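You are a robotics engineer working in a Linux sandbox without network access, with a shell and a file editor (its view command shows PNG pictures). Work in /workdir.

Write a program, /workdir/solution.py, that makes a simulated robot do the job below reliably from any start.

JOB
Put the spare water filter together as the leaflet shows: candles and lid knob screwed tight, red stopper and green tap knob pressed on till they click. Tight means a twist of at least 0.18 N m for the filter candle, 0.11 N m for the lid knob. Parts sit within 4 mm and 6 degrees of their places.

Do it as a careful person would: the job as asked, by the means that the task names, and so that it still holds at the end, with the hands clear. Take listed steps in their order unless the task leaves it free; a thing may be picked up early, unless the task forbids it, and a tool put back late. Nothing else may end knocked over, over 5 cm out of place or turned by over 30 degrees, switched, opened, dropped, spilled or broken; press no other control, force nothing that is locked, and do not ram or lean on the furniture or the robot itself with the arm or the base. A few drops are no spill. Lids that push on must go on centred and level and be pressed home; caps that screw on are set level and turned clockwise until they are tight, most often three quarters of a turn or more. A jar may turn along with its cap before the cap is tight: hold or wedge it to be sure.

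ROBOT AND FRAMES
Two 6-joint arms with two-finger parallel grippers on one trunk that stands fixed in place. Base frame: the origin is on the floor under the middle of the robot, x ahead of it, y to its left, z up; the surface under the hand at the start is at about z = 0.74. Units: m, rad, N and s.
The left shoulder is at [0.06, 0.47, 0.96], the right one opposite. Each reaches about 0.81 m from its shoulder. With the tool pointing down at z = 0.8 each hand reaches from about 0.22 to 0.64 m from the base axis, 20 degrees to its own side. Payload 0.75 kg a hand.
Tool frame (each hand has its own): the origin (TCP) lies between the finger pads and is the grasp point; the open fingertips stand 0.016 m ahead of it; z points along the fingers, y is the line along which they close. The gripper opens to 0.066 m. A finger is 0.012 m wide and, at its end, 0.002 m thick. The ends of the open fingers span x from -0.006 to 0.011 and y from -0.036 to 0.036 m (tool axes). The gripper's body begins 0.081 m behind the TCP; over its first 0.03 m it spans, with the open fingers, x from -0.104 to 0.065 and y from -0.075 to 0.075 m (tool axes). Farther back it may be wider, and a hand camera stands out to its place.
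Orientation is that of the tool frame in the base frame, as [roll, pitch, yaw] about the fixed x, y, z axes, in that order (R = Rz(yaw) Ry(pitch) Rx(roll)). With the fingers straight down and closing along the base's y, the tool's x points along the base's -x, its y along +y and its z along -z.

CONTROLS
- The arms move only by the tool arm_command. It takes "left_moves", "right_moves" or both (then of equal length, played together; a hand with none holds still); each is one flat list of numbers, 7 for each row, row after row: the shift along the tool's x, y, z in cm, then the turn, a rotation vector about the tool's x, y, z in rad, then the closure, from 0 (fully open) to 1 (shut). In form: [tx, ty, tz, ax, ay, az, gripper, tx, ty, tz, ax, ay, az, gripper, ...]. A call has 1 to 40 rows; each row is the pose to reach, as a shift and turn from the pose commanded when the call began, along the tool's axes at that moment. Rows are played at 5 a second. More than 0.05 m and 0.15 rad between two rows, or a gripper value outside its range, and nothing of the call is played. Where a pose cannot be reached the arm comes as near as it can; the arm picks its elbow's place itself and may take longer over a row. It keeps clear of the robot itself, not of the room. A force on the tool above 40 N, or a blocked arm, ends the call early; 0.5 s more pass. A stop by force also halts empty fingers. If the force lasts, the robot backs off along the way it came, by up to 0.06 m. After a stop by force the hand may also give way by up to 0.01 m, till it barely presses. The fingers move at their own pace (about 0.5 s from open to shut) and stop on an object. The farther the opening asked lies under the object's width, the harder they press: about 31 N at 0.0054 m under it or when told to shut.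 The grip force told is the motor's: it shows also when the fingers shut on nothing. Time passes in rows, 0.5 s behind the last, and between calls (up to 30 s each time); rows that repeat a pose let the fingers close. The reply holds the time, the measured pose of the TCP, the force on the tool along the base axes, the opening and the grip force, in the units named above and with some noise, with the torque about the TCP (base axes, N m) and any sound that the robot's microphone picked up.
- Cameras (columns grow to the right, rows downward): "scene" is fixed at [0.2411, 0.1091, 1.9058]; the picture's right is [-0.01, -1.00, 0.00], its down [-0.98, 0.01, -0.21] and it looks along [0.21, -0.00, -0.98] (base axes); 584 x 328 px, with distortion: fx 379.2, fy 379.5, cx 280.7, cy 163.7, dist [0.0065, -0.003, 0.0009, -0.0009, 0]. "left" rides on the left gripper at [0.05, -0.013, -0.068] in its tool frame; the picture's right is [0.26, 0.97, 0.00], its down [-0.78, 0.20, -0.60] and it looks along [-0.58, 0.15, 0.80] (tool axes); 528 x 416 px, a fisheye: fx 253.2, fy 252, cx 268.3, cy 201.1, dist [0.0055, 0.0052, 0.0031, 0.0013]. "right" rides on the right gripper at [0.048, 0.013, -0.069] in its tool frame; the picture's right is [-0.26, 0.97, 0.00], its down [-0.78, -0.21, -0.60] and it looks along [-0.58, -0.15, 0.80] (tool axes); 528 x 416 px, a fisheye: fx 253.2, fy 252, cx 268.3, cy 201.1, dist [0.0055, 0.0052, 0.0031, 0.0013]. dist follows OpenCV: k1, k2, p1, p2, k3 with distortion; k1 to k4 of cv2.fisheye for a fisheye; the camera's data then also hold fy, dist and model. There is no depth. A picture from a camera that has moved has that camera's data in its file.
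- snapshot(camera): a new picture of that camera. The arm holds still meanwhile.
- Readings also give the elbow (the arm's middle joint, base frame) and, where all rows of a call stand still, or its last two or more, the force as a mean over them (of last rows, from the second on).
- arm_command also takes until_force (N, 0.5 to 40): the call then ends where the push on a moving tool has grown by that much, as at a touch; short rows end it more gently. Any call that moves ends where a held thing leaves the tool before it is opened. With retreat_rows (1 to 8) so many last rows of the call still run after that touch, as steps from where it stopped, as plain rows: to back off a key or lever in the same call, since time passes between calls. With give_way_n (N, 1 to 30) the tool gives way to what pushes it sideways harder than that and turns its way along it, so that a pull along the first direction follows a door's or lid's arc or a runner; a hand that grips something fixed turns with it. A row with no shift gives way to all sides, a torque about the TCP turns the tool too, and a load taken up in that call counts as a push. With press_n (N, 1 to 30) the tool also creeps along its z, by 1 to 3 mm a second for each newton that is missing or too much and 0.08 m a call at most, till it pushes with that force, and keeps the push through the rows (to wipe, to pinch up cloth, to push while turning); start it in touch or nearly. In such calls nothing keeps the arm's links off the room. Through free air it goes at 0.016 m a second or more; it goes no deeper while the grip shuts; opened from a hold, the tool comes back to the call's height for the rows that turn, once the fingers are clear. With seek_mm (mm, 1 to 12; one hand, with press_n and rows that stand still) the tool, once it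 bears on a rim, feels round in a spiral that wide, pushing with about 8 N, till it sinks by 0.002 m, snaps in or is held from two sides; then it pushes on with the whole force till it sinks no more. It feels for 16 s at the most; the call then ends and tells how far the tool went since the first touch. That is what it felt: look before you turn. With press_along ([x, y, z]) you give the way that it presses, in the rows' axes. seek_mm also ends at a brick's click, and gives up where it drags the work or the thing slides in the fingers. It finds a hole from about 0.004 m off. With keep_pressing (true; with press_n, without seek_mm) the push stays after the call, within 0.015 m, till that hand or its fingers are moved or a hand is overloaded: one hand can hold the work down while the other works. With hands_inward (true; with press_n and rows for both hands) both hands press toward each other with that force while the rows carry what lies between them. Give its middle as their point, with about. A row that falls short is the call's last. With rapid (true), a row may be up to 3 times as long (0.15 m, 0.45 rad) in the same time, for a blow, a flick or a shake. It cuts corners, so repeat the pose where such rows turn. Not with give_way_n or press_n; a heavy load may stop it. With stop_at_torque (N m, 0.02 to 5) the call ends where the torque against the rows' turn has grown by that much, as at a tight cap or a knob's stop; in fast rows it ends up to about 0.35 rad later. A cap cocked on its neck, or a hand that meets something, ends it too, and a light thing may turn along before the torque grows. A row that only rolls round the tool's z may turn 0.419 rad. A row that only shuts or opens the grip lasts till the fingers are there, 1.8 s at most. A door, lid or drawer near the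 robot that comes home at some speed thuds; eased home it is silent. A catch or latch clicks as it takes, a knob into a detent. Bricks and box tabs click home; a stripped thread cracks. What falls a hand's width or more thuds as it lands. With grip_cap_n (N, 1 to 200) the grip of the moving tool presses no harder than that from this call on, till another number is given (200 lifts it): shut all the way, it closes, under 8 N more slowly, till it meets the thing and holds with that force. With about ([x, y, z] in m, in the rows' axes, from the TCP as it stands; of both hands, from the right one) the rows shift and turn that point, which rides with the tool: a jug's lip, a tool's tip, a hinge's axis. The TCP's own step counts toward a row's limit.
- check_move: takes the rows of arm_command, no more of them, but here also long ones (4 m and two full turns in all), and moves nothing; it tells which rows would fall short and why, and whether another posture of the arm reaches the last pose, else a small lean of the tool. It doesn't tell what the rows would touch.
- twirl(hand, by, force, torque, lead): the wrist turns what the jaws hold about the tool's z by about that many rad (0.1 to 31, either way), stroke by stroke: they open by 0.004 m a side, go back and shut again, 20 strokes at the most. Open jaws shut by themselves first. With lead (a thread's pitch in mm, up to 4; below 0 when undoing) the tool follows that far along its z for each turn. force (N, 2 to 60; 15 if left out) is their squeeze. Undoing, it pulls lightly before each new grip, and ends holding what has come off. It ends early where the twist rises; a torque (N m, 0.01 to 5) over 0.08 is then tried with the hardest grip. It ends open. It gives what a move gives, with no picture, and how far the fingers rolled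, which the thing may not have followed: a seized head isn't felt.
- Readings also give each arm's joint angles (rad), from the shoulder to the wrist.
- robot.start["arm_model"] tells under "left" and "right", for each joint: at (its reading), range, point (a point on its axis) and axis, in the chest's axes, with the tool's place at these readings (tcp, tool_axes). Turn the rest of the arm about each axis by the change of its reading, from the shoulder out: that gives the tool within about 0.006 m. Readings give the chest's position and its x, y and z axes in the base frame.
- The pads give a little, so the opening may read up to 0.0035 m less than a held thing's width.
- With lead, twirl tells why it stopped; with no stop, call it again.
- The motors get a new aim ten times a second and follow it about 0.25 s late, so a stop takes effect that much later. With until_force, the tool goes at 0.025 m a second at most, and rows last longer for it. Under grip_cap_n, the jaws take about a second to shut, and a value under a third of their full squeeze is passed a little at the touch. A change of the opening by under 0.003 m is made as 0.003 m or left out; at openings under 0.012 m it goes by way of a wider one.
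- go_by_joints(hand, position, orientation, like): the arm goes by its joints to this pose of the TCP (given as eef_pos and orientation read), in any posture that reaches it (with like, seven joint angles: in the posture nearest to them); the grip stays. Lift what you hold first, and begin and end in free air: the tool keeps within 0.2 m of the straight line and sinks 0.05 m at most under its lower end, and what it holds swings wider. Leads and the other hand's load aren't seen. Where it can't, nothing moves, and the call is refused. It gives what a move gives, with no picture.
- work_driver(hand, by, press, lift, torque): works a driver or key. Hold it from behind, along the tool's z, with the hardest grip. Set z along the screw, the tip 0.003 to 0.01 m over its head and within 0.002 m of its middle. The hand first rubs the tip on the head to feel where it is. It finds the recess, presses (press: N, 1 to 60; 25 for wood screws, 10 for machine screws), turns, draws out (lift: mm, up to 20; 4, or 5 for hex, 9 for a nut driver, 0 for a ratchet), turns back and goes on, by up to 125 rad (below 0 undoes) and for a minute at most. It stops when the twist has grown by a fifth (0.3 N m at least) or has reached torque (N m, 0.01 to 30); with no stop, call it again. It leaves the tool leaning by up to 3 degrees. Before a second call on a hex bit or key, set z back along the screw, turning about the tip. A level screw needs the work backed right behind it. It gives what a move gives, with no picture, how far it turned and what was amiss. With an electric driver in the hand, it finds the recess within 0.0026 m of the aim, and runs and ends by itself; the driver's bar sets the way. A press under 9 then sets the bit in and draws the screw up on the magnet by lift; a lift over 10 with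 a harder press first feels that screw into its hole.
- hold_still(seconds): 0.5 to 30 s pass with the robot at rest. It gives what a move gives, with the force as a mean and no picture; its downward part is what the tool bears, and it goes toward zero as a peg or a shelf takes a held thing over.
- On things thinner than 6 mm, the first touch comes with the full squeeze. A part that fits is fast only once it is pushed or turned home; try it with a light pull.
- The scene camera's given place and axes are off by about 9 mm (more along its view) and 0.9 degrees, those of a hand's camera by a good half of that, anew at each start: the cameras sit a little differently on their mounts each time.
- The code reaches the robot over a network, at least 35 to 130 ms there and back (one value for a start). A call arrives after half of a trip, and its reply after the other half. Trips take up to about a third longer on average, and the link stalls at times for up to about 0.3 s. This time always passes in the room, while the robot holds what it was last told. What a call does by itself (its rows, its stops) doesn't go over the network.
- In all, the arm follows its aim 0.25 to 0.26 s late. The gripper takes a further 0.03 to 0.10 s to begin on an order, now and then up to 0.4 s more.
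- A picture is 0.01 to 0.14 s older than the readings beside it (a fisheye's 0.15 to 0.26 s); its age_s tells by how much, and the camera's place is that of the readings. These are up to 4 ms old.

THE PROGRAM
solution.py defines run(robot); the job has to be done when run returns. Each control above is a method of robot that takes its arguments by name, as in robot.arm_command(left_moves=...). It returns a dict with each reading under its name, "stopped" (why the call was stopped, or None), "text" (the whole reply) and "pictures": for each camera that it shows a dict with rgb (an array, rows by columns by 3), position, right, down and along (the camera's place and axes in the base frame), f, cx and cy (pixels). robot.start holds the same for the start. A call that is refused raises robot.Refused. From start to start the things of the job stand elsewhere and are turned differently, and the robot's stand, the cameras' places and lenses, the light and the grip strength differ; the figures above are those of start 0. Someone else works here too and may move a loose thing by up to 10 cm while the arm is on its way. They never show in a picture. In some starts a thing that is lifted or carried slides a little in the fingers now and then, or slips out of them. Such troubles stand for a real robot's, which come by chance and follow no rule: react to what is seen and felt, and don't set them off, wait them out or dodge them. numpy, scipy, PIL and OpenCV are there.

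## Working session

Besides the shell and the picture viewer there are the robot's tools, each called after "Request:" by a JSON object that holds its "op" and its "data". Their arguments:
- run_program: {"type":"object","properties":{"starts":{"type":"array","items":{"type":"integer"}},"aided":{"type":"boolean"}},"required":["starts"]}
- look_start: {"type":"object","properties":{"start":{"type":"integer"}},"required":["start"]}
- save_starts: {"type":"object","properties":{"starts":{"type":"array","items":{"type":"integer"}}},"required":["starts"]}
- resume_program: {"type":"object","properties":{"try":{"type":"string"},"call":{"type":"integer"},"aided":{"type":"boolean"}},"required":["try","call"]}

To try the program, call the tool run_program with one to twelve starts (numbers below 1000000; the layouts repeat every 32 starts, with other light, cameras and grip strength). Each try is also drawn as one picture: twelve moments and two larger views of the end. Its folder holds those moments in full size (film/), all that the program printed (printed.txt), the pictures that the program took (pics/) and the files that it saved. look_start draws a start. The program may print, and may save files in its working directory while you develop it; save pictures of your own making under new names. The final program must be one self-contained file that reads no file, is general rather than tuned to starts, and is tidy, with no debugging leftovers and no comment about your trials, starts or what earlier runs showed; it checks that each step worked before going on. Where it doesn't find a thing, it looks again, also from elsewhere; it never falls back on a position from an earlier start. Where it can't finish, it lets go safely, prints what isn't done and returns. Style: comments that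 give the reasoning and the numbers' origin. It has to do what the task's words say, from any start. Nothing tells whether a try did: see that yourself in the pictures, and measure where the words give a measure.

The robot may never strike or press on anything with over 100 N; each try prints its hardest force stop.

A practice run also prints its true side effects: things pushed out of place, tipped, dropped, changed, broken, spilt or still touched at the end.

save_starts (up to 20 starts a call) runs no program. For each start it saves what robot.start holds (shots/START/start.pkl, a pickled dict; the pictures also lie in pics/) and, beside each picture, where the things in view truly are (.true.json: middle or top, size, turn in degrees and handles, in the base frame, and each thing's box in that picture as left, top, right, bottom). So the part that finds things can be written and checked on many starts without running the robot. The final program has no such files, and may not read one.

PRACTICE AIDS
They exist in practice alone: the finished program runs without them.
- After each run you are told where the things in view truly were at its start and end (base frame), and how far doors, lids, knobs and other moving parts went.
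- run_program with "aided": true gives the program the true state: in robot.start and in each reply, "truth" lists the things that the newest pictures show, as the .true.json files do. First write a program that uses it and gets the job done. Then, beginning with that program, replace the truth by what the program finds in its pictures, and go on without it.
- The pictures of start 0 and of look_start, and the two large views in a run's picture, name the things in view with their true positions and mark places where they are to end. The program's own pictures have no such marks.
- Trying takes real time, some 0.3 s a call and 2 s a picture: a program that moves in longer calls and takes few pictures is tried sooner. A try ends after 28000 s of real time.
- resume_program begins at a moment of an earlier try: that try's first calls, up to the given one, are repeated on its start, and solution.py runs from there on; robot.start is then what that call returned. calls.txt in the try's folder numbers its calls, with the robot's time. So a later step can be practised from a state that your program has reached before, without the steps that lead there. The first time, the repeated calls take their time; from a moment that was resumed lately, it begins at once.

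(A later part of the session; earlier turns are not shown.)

```bash
cd /workdir && wc -l src/*.py exp/dev.py && cat src/a_geometry.py src/b_arm.py
```

```text
   90 src/a_geometry.py
  221 src/b_arm.py
  233 src/c_parts.py
  387 src/d_vision.py
   62 exp/dev.py
  993 total
import re

import cv2
import numpy as np
from scipy.optimize import least_squares
from scipy.spatial.transform import Rotation

MM = 0.001
DEG = np.pi / 180
UP = np.array([0.0, 0.0, 1.0])


class Trouble(Exception):
    """A step that could not be done; the message says which and why."""


# ----------------------------------------------------------------------------
# Rigid motions. Poses are 4x4 matrices; leading axes hold batches of them.
# ----------------------------------------------------------------------------

def shift(x=0.0, y=0.0, z=0.0):
    place = np.stack(np.broadcast_arrays(x, y, z), -1)
    T = np.tile(np.eye(4), place.shape[:-1] + (1, 1))
    T[..., :3, 3] = place
    return T


def spin(axis, angle):
    """A turn about the axis 'x', 'y' or 'z'."""
    angle = np.asarray(angle, float)
    i, j = {"x": (1, 2), "y": (2, 0), "z": (0, 1)}[axis]
    T = np.tile(np.eye(4), angle.shape + (1, 1))
    T[..., i, i] = T[..., j, j] = np.cos(angle)
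    T[..., j, i] = np.sin(angle)
    T[..., i, j] = -np.sin(angle)
    return T


def pose(place, axes):
    T = np.eye(4)
    T[:3, :3], T[:3, 3] = axes, place
    return T


def inv(T):
    U = np.array(T, float)
    U[..., :3, :3] = np.swapaxes(T[..., :3, :3], -1, -2)
    U[..., :3, 3] = -np.einsum("...ji,...j->...i", T[..., :3, :3], T[..., :3, 3])
    return U


def apply(T, points):
    points = np.asarray(points, float)
    if points.ndim == 1:
        return T[..., :3, :3] @ points + T[..., :3, 3]
    return points @ np.swapaxes(T[..., :3, :3], -1, -2) + T[..., None, :3, 3]


def twist(x):
    """The pose for six numbers: a shift, then a rotation vector."""
    return pose(x[:3], cv2.Rodrigues(np.array(x[3:6], float))[0])


def untwist(T):
    return np.r_[T[:3, 3], Rotation.from_matrix(T[:3, :3]).as_rotvec()]


def norm(v):
    return np.linalg.norm(v, axis=-1)


def unit(v):
    return v / (norm(v)[..., None] + 1e-12)


def wrap(angle):
    return (angle + np.pi) % (2 * np.pi) - np.pi


def angle_between(a, b):
    return np.arctan2(norm(np.cross(a, b)), np.sum(a * b, -1))


def turn_onto(a, b):
    """The smallest turn that takes direction a to direction b."""
    return twist(np.r_[0, 0, 0, unit(np.cross(a, b)) * angle_between(a, b)])


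def millimetres(*rows):
    return np.array(rows, float) * MM


# ----------------------------------------------------------------------------
# The arms
# ----------------------------------------------------------------------------

# Link lengths, and the angle by which the upper arm's dog-leg sets the elbow off, as in robot.start["arm_model"].
UPPER_ARM, FOREARM, HAND, DOG_LEG = 0.3059, 0.3, 0.1997, 0.1974
SHOULDER = {"left": np.array([0.06, 0.47, 0.96]), "right": np.array([0.06, -0.47, 0.96])}
# Waist, shoulder, elbow, forearm roll, wrist pitch, wrist roll. These ranges lie inside the robot's own: they keep the
# elbow and the wrist from straightening (singular), and the hand from folding onto the forearm.
JOINT_LOW = np.array([-1.2, -1.5, 0.40, -2.2, 0.25, -2.9])
JOINT_HIGH = np.array([2.0, 1.15, 2.75, 2.2, 1.95, 2.9])
FULL_OPENING = 0.066
# The hand cameras' places in the tool frame as the robot gives them (shift, rotation vector).
GIVEN_MOUNT = {"left": twist([0.0479, -0.0127, -0.07, -0.5434, -0.4185, 1.2642]),
               "right": twist([0.0479, 0.0127, -0.07, -0.4477, -0.5825, 1.7592])}
# Half the play that friction leaves each joint when its aim is ramped to and fro (rad), without the shoulder's load.
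DEAD_BAND = np.array([2.5, -1.5, 4.0, 2.3, 3.5, 2.0]) * 1e-3


class Link:
    """The robot and its newest readings."""

    def __init__(self, robot):
        self.robot = robot
        self.reply = robot.start
        self.sounds = []

    def call(self, control, **arguments):
        reply = getattr(self.robot, control)(**arguments)
        if "left_eef_pos" in reply:
            self.reply = reply
        self.sounds += re.findall(r"click|crack|thud", reply["text"])
        return reply


class Arm:
    """One arm, addressed in true poses.

    The joints read off by constant angles and the shoulder stands a little off its place, so the true pose of the
    tool is base * (ideal arm at reading + offsets). Both, and the camera's mount, are found by calibrate().
    """

    def __init__(self, link, side):
        self.link, self.side = link, side
        self.sign = 1 if side == "right" else -1
        self.shoulder = SHOULDER[side]
        self.offsets, self.base, self.mount = np.zeros(6), np.eye(4), GIVEN_MOUNT[side]
        self.cast = np.zeros(3)
        self.aim, self.sag = self.q, np.zeros(6)
        self.closure = 0.0
        self.held = None

    # Kinematics

    def chain(self, q):
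        """The frames after each joint of the ideal arm; the last is the tool's."""
        q = np.asarray(q, float)
        waist = shift(*self.shoulder) @ spin("z", self.sign * q[..., 0])
        upper = waist @ spin("y", q[..., 1] + DOG_LEG)
        elbow = upper @ shift(z=UPPER_ARM) @ spin("y", q[..., 2] - DOG_LEG)
        roll = elbow @ shift(z=FOREARM) @ spin("z", self.sign * q[..., 3])
        wrist = roll @ spin("y", q[..., 4])
        return waist, upper, elbow, roll, wrist, wrist @ spin("z", self.sign * q[..., 5]) @ shift(z=HAND)

    def ideal_ik(self, T):
        """Joint angles of the ideal arm with the elbow up; NaN beyond its reach."""
        wrist = T[..., :3, 3] - HAND * T[..., :3, 2] - self.shoulder
        d = norm(wrist)
        waist = np.arctan2(wrist[..., 1], wrist[..., 0])
        line = np.arctan2(norm(wrist[..., :2]), wrist[..., 2])
        with np.errstate(invalid="ignore"):
            upper = line - np.arccos((UPPER_ARM**2 + d * d - FOREARM**2) / (2 * UPPER_ARM * d))
            fore = line + np.arccos((FOREARM**2 + d * d - UPPER_ARM**2) / (2 * FOREARM * d))
        M = spin("y", -fore) @ spin("z", -waist) @ T
        return np.stack([self.sign * waist, upper - DOG_LEG, fore - upper + DOG_LEG,
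                         self.sign * np.arctan2(M[..., 1, 2], M[..., 0, 2]),
                         np.arctan2(norm(M[..., :2, 2]), M[..., 2, 2]),
                         self.sign * np.arctan2(M[..., 2, 1], -M[..., 2, 0])], -1)

    def fk(self, q):
        return self.base @ self.chain(q + self.offsets)[-1]

    def ik(self, T):
        return self.ideal_ik(inv(self.base) @ T) - self.offsets

    def strain(self, q):
        """How awkward a posture is: 0 well inside the joints' ranges, infinite outside them."""
        room = np.minimum(q - JOINT_LOW, JOINT_HIGH - q)
        cost = (np.clip(1 - room / [0.2, 0.2, 0.3, 0.9, 0.4, 0.4], 0, 1) ** 2).sum(-1)
        return np.where((room >= 0).all(-1), cost, np.inf)

    # Readings

    def reading(self, name):
        return self.link.reply[f"{self.side}_{name}"]

    @property
    def q(self):
        """The joint readings, taken from the pose reading, which is the less noisy of the two."""
        axes = Rotation.from_euler("xyz", self.reading("orientation")).as_matrix()
        q = self.ideal_ik(pose(self.reading("eef_pos"), axes))
        coarse = np.delete(np.array(self.reading("joint angles"), float), 2)
        return q if abs(q - coarse).max() < 0.03 else coarse

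    @property
    def tool(self):
        return self.fk(self.q)

    @property
    def width(self):
        return self.reading("grip_width")

    # Motion

    def rows(self, aims, closures):
        """Rows for arm_command that lead through these joint aims."""
        steps = inv(self.chain(self.aim)[-1]) @ self.chain(aims)[-1]
        turns = Rotation.from_matrix(steps[:, :3, :3]).as_rotvec()
        return np.c_[steps[:, :3, 3] * 100, turns, np.broadcast_to(closures, len(aims))].ravel().tolist()

    def play(self, aims, closures=None, **options):
        """One arm_command. Returns why it was stopped, or None."""
        closures = np.atleast_1d(self.closure if closures is None else closures)
        before = self.q
        reply = self.link.call("arm_command", **{f"{self.side}_moves": self.rows(aims, closures)}, **options)
        self.closure = float(closures[-1])
        if reply["stopped"] or "press_n" in options:
            self.lose_aim()
        else:
            self.learn_sag(before, aims)
        return reply["stopped"]

    def lose_aim(self):
        """After a stop or a press the robot has put the commanded pose where the tool is."""
        self.aim = self.q
        self.sag = np.clip(self.sag, -self.band(), self.band())

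    def band(self):
        """Friction lets each joint rest this far (rad) to either side of its aim; the shoulder's grows with its load."""
        reach = norm((self.chain(self.q)[3][:3, 3] - self.shoulder)[:2])
        return DEAD_BAND + [0, 0.028 * reach, 0, 0, 0, 0]

    def learn_sag(self, before, aims):
        """A joint that has just been driven along trails its aim by sag + heading * band."""
        line = np.vstack([self.aim, aims])
        band, lag = self.band(), aims[-1] - self.q
        rest = before.copy()
        heading = np.zeros(6)
        for aim in line[1:]:
            pulled = np.clip(rest, aim - self.sag - band, aim - self.sag + band)
            heading = np.where(pulled != rest, np.sign(pulled - rest), heading)
            rest = pulled
        driven = (heading != 0) & (abs(line[-1] - self.sag - rest) > 0.9 * band)
        self.sag = np.where(driven, lag - heading * band, np.clip(self.sag, lag - band, lag + band))
        self.aim = aims[-1]

    def follow(self, path, speed=0.04, **options):
        """Play a line through joint aims, easing in and out; speed is in m a row."""
        path = np.vstack([self.aim, path])
        fine = np.vstack([np.linspace(a, b, 24, endpoint=False) for a, b in zip(path, path[1:])] + [path[-1]])
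        T = self.chain(fine)[-1]
        cosine = (np.einsum("nij,nij->n", T[1:, :3, :3], T[:-1, :3, :3]) - 1) / 2
        effort = np.maximum(norm(np.diff(T[:, :3, 3], axis=0)) / speed,
                            np.arccos(np.clip(cosine, -1, 1)) / min(0.12, 5 * speed))
        length = np.r_[0, np.cumsum(effort + 1e-9)]
        pace = np.ones(int(np.ceil(length[-1])))
        if len(pace) > 2:
            pace = np.r_[0.3, 0.7, pace[2:], 0.7, 0.3]
        marks = np.cumsum(pace) / pace.sum() * length[-1]
        aims = np.stack([np.interp(marks, length, column) for column in fine.T], 1)
        # 20 rows of 0.12 rad keep a call's rotation vectors clear of their wrap at pi.
        for start in range(0, len(aims), 20):
            stopped = self.play(aims[start:start + 20], **options)
            if stopped:
                return stopped
        return None

    def glide(self, T, speed=0.02, **options):
        """Move the tool along a straight line to T, each joint aimed ahead by its friction."""
        start = self.tool
        step = untwist(inv(start) @ T)
        count = int(norm(step[:3]) / 0.015 + norm(step[3:]) / 0.1) + 1
        line = self.ik(np.array([start @ twist(step * (k + 1) / count) for k in range(count)]))
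        if not np.isfinite(line).all():
            raise Trouble(f"a straight move leaves the {self.side} arm's reach")
        line[:, 5] = np.unwrap(np.r_[self.q[5], line[:, 5]])[1:]
        return self.follow(self.lead(line), speed, **options)

    def lead(self, line):
        """Aims that make the joints follow this line; one that has next to no way to go is left alone."""
        heading = np.sign(np.diff(np.vstack([self.q, line]), axis=0))
        matters = abs(line - self.q) > 2e-3
        return np.where(matters, line + self.sag + heading * self.band(), self.aim)

    def settle(self, T, tolerance=1.2 * MM):
        """Glide to T until the readings agree; a turn counts by what it does 0.1 m from the TCP."""
        for _ in range(4):
            miss = untwist(inv(T) @ self.tool)
            if max(norm(miss[:3]), 0.1 * norm(miss[3:])) < tolerance or self.glide(T):
                return

    def trim(self, point, goal):
        """Bring a point that rides with the tool over goal with the wrist alone, whose steps are the finest."""
        for _ in range(6):
            q, T = self.q, self.tool
            miss = (goal - apply(T, point))[:2]
            if norm(miss) < 0.35 * MM:
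                return
            moved = self.fk(q + 1e-4 * np.eye(6)[3:])
            slope = (apply(moved, point) - apply(T, point))[:, :2].T / 1e-4
            step = np.linalg.solve(slope.T @ slope + np.diag([1e-3, 1e-3, 0.1]), slope.T @ miss)
            step = np.r_[0, 0, 0, np.clip(step, -0.02, 0.02)]
            aim = np.where(abs(step) > 1e-3, q + step + self.sag + np.sign(step) * self.band(), self.aim)
            if self.play(aim[None]):
                return

    def grip(self, opening, **options):
        closure = float(np.clip(1 - opening / FULL_OPENING, 0, 1))
        self.play(np.array([self.aim] * 2), closure, **options)
```

```bash
cd /workdir && cat src/c_parts.py
```

```text
# ----------------------------------------------------------------------------
# Shapes. Lengths are given in mm, measured from the parts' outlines in hand-camera pictures.
# ----------------------------------------------------------------------------

TABLE = 0.74


def circle(count):
    angles = np.linspace(0, 2 * np.pi, int(count), endpoint=False)
    return np.c_[np.cos(angles), np.sin(angles), 0 * angles]


class Solid:
    """A solid of revolution about the z axis of `at`; its (radius, height) profile runs with the material on the left."""

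    CELL, BORDER = 0.5 * MM, 50 * MM

    def __init__(self, profile, colour=None, at=np.eye(4)):
        self.profile, self.colour, self.at, self.back = millimetres(*profile), colour, at, inv(at)
        self.edges = np.diff(self.profile, axis=0)
        self.normals = unit(self.edges[:, ::-1] * [1, -1])
        self.field = None

    def distance(self, points):
        """Signed distance from the surface, looked up in a table; it levels off at BORDER."""
        if self.field is None:
            corners = (self.profile + self.BORDER) / self.CELL
            whole = np.vstack([corners, (corners * [-1, 1] + [2 * self.BORDER / self.CELL, 0])])
            inside = np.zeros(np.ceil(corners.max(0) + self.BORDER / self.CELL).astype(int)[::-1], np.uint8)
            cv2.fillPoly(inside, list(np.round(whole).astype(np.int32).reshape(2, -1, 2)), 1)
            self.field = self.CELL * (cv2.distanceTransform(1 - inside, cv2.DIST_L2, 5)
                                      - cv2.distanceTransform(inside, cv2.DIST_L2, 5))
        p = apply(self.back, points)
        cells = [np.clip((v + self.BORDER) / self.CELL + 0.5, 0, n - 1).astype(int)
                 for v, n in zip((p[:, 2], np.hypot(p[:, 0], p[:, 1])), self.field.shape)]
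        return self.field[cells[0], cells[1]]

    def hides(self, points, eye):
        """Which points this solid hides from the eye: the rays are cut with each cone and disc of its surface."""
        p = apply(self.back, points)
        ray = apply(self.back, eye) - p
        length = norm(ray)[:, None]
        (px, py, pz), (dx, dy, dz) = p.T[:, :, None], (ray / length).T[:, :, None]
        (r0, z0), (dr, rise) = self.profile[:-1].T, self.edges.T
        with np.errstate(all="ignore"):
            t = (z0 - pz) / dz
            along = (np.hypot(px + t * dx, py + t * dy) - r0) / dr
            hit = (rise == 0) & (t > MM) & (t < length) & (along > 0) & (along < 1)
            slope = dr / rise
            r = r0 + slope * (pz - z0)
            a, b = dx * dx + dy * dy - (slope * dz) ** 2, px * dx + py * dy - r * slope * dz
            root = np.sqrt(b * b - a * (px * px + py * py - r * r))
            for t in ((-b - root) / a, (-b + root) / a):
                along = (pz + t * dz - z0) / rise
                hit |= (t > MM) & (t < length) & (along > 0) & (along < 1)
        return hit.any(1)

    def skin(self, gap=4 * MM):
        rings = [start + edge * f for start, edge in zip(self.profile, self.edges)
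                 for f in np.arange(0, 1, min(1, 3 * gap / norm(edge)))]
        return apply(self.at, np.vstack([circle(1 + 2 * np.pi * r / gap) * r + UP * z for r, z in rings]))

    def outline(self, eye, gap):
        """Points where the surface turns away from the eye, and the directions that lead out of the silhouette."""
        eye = apply(self.back, eye)
        points, outward = [], []
        for i, (r, z) in enumerate(self.profile[:-1]):
            before, after = self.normals[i - 1], self.normals[i]
            if r > 0 and before[0] * after[1] - before[1] * after[0] > 0:
                e = circle(np.clip(2 * np.pi * r / gap, 16, 120))
                p = e * r + UP * z
                n0, n1 = e * before[0] + UP * before[1], e * after[0] + UP * after[1]
                turns = (n0 * (eye - p)).sum(1) * (n1 * (eye - p)).sum(1) < 0
                points.append(p[turns])
                outward.append(across(e[:, [1, 0, 2]] * [-1, 1, 0], eye - p, n0 + n1)[turns])
            cosine = (r - after[1] * (eye[2] - z) / max(after[0], 1e-9)) / (norm(eye[:2]) + 1e-9)
            if after[0] > 0.1 and abs(cosine) < 1:
                count = max(1, int(norm(self.edges[i]) / gap))
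                line = self.profile[i] + (np.arange(count)[:, None] + 0.5) / count * self.edges[i]
                for angle in np.arctan2(eye[1], eye[0]) + np.arccos(cosine) * np.array([1, -1]):
                    e = np.array([np.cos(angle), np.sin(angle), 0])
                    points.append(line[:, :1] * e + line[:, 1:] * UP)
                    outward.append(np.tile(e * after[0] + UP * after[1], (count, 1)))
        points, outward = apply(self.at, np.vstack(points)), np.vstack(outward) @ self.at[:3, :3].T
        return points, outward


class Ring:
    """A circle on a surface where a colour ends. `facing` is the surface's normal and `outward` leads out of the colour,
    both as (radial, axial)."""

    def __init__(self, radius, height, facing, outward, colour, at=np.eye(4)):
        self.radius, self.height, self.colour, self.at = radius * MM, height * MM, colour, at
        self.facing, self.outward = facing, outward

    def outline(self, eye, gap):
        e = circle(np.clip(2 * np.pi * self.radius / gap, 16, 120))
        p = e * self.radius + UP * self.height
        sight = unit(apply(inv(self.at), eye) - p)
        seen = ((e * self.facing[0] + UP * self.facing[1]) * sight).sum(1) > 0.25
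        outward = across(e[:, [1, 0, 2]] * [-1, 1, 0], sight, e * self.outward[0] + UP * self.outward[1])
        return apply(self.at, p[seen]), outward[seen] @ self.at[:3, :3].T


def across(tangent, sight, side):
    """The direction across an edge as the eye sees it, toward the given side."""
    n = unit(np.cross(tangent, sight))
    return n * np.sign((n * side).sum(1))[:, None]


class Block:
    """A box between two corners."""

    def __init__(self, low, high, colour=None, at=np.eye(4)):
        (self.low, self.high), self.colour, self.at, self.back = millimetres(low, high), colour, at, inv(at)

    def distance(self, points):
        p = apply(self.back, points)
        out = np.maximum(self.low - p, p - self.high)
        return norm(np.maximum(out, 0)) + np.minimum(out.max(1), 0)

    def hides(self, points, eye):
        p = apply(self.back, points)
        with np.errstate(all="ignore"):
            t = (np.array([self.low, self.high])[:, None] - p) / (apply(self.back, eye) - p)
        return np.maximum(t.min(0).max(1), 0.01) < np.minimum(t.max(0).min(1), 1)

    def skin(self, gap=8 * MM):
        axes = [np.linspace(a, b, int((b - a) / gap) + 2) for a, b in zip(self.low, self.high)]
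        p = np.stack(np.meshgrid(*axes), -1).reshape(-1, 3)
        return apply(self.at, p[((p == self.low) | (p == self.high)).sum(1) >= 2])

    def outline(self, eye, gap):
        """The border of the -y face: that of a thin sheet seen from its front."""
        (x0, y, z0), (x1, _, z1) = self.low, self.high
        corners = apply(self.at, [(x0, y, z0), (x1, y, z0), (x1, y, z1), (x0, y, z1)])
        sides = np.repeat(np.roll(corners, -1, 0) - corners, 20, 0)
        points = np.repeat(corners, 20, 0) + sides * np.tile(np.linspace(0.05, 0.95, 20), 4)[:, None]
        return points, across(sides, eye - points, points - corners.mean(0))


def cylinder(radius, low, high, colour=None, at=np.eye(4)):
    return Solid([(0, low), (radius, low), (radius, high), (0, high)], colour, at)


class Kind:
    """A sort of thing: the solids it takes up, the marks by which it is seen (its solids, if none are given), and
    the keys, marks which show how a round thing is turned."""

    def __init__(self, name, solids, marks=None, keys=()):
        self.name, self.solids, self.marks, self.keys = name, solids, marks or solids, list(keys)
        self.skin = np.vstack([solid.skin() for solid in solids])
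        self.low, self.high = self.skin.min(0), self.skin.max(0)
        self.middle = (self.low + self.high) / 2
        self.reach = norm(self.skin - self.middle).max()
        self.radius, self.height = self.high[0], self.high[2]
        self.rests = [np.eye(4)]


class Thing:
    """A thing of the job. T is its pose in the base frame, or in the tool frame while an arm holds it."""

    def __init__(self, kind, T):
        self.kind, self.T = kind, T
        self.arm = None
        self.fitted = False
        self.marks = kind.marks

    @property
    def name(self):
        return self.kind.name

    @property
    def middle(self):
        return apply(self.T, self.kind.middle)

    def distance(self, points):
        p = apply(inv(self.T), points)
        return np.min([solid.distance(p) for solid in self.kind.solids], 0)


def lying(height, droop=0.0):
    """On its side, the axis along x; `height` is that of the thing's origin, `droop` the tilt of its top."""
    return shift(z=height * MM) @ spin("y", np.pi / 2 + droop)


# Each thing's origin is on its axis at its lowest point as built in; z is up. The crock's tap points along -y, and
# the leaflet has the chamber's candle sockets on the tap's side and the stopper's hole opposite.
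PEG = shift(0, -0.120, 0.054)
STOPPER_HOLE = shift(0, 0.036, 0.0065)
SOCKETS = [shift(x, -0.012, 0.0065) for x in (-0.030, 0.030)]
HOLDER_HOLES = [shift(x, 0, 0.016) for x in (-0.062, 0.0023, 0.0623)]
SIDEWAYS, UPWARD = (1, 0), (0, 1)

TAP = [cylinder(8, 78, 112, "white", shift(z=0.040) @ spin("x", np.pi / 2)),
       Solid([(0, -38), (5, -38), (10, -22), (10, 0), (4, 0), (4, 9), (0, 9)], "white", PEG)]
CROCK_SHELL = Solid([(0, 0), (74, 0), (78, 5), (78, 120), (72, 120), (72, 7), (0, 7)])
CROCK = Kind("crock", [CROCK_SHELL] + TAP, [Solid([(0, 2), (74.4, 2), (77.8, 5.3), (78, 119.5), (0, 119.5)], "cream")], TAP)
CHAMBER = Kind("upper chamber",
               [Solid([(0, 0), (62, 0), (62, 10), (75, 11), (76, 95), (72, 95), (72, 14), (59, 13), (59, 4), (0, 4)])],
               [Solid([(0, 0), (62, 0), (62, 10), (75, 11.7), (76, 95), (0, 95)], "sky")],
               [Ring(9.5, 0, UPWARD, SIDEWAYS, "brass", socket) for socket in SOCKETS])
LID_BODY = Solid([(0, 0), (68, 0), (68, 8), (77, 8), (77, 10.3), (11.2, 18), (11.2, 34), (0, 34)], "sky")
LID = Kind("lid", [LID_BODY, cylinder(3, 34, 44)], [LID_BODY])
COLLAR = Kind("collar", [Solid([(66.2, 0), (71, 0), (71, 8), (80.8, 8), (80.5, 19.7), (66.2, 19.7), (66.2, 0)], "blue")])
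CARTRIDGE = Kind("cartridge", [Solid([(0, 0), (21.8, 0), (21.8, 74), (20, 76), (0, 76)], "white")])
SEAL = Kind("seal", [Solid([(9.7, 0), (18.2, 0), (18.2, 10), (9.7, 10), (9.7, 0)], "black")])
TAP_KNOB = Kind("tap knob", [Solid([(0, 0), (11.8, 0), (11.3, 19), (0, 19)], "green")])
LID_KNOB = Kind("lid knob", [cylinder(15.5, 0, 21, "black")])
STOPPER = Kind("stopper", [Solid([(0, 0), (4.5, 0), (4.5, 6), (11, 6), (11, 10), (7, 10), (7, 41), (0, 41)], "red")])
CANDLE_BODY = Solid([(0, 0), (4.5, 0), (4.5, 8), (18, 8), (18, 18), (17.5, 18), (17.3, 77), (14, 82), (0, 82)], "candle")
CANDLE = Kind("candle", [CANDLE_BODY], [CANDLE_BODY, Ring(18, 18, SIDEWAYS, UPWARD, "blue")])
HOLDER = Kind("holder", [Block((-90, -28, 0), (90, 28, 16))],
              [Ring(5.5, 0, UPWARD, SIDEWAYS, "hole", hole) for hole in HOLDER_HOLES])
LEAFLET_SHEET = Block((-210, 0, 0), (210, 4, 297), "white", shift(y=-0.0965) @ spin("x", -27 * DEG))
LEAFLET = Kind("leaflet", [LEAFLET_SHEET, Block((-210, -20, 0), (210, 96, 140))], [LEAFLET_SHEET])
STOPPER.rests = [lying(12.2, 7.4 * DEG)]
CANDLE.rests = [lying(18.5, 1.5 * DEG)]

# A finger's cross-sections in the tool frame: z, then x from and to, then y from and to beyond half the opening.
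FINGER = millimetres((15.1, -0.8, 9.4, -0.1, 0), (5.2, -4.7, 12, 1.1, 3.5), (-14.9, -10.7, 15.5, 2.4, 13.4),
                     (-38.6, -19.1, 20.6, 4.7, 22.5), (-46.8, -21.9, 28.1, 5.4, 23.7), (-53.4, -24.3, 28.7, 6.1, 24.3),
                     (-63, -20, 22, 7, 26), (-81, -20, 20, 7, 27))


def finger_corners(opening, steps):
    """The four long edges of both fingers, as an array of finger, section, corner, xyz."""
    marks = np.arange(0, len(FINGER) - 1 + 1e-9, 1 / steps)
    z, x0, x1, y0, y1 = (np.interp(marks, np.arange(len(FINGER)), column) for column in FINGER.T)
    return np.array([np.stack([np.c_[x, side * (y + opening / 2), z]
                               for x, y in ((x0, y0), (x1, y0), (x1, y1), (x0, y1))], 1) for side in (1, -1)])
```

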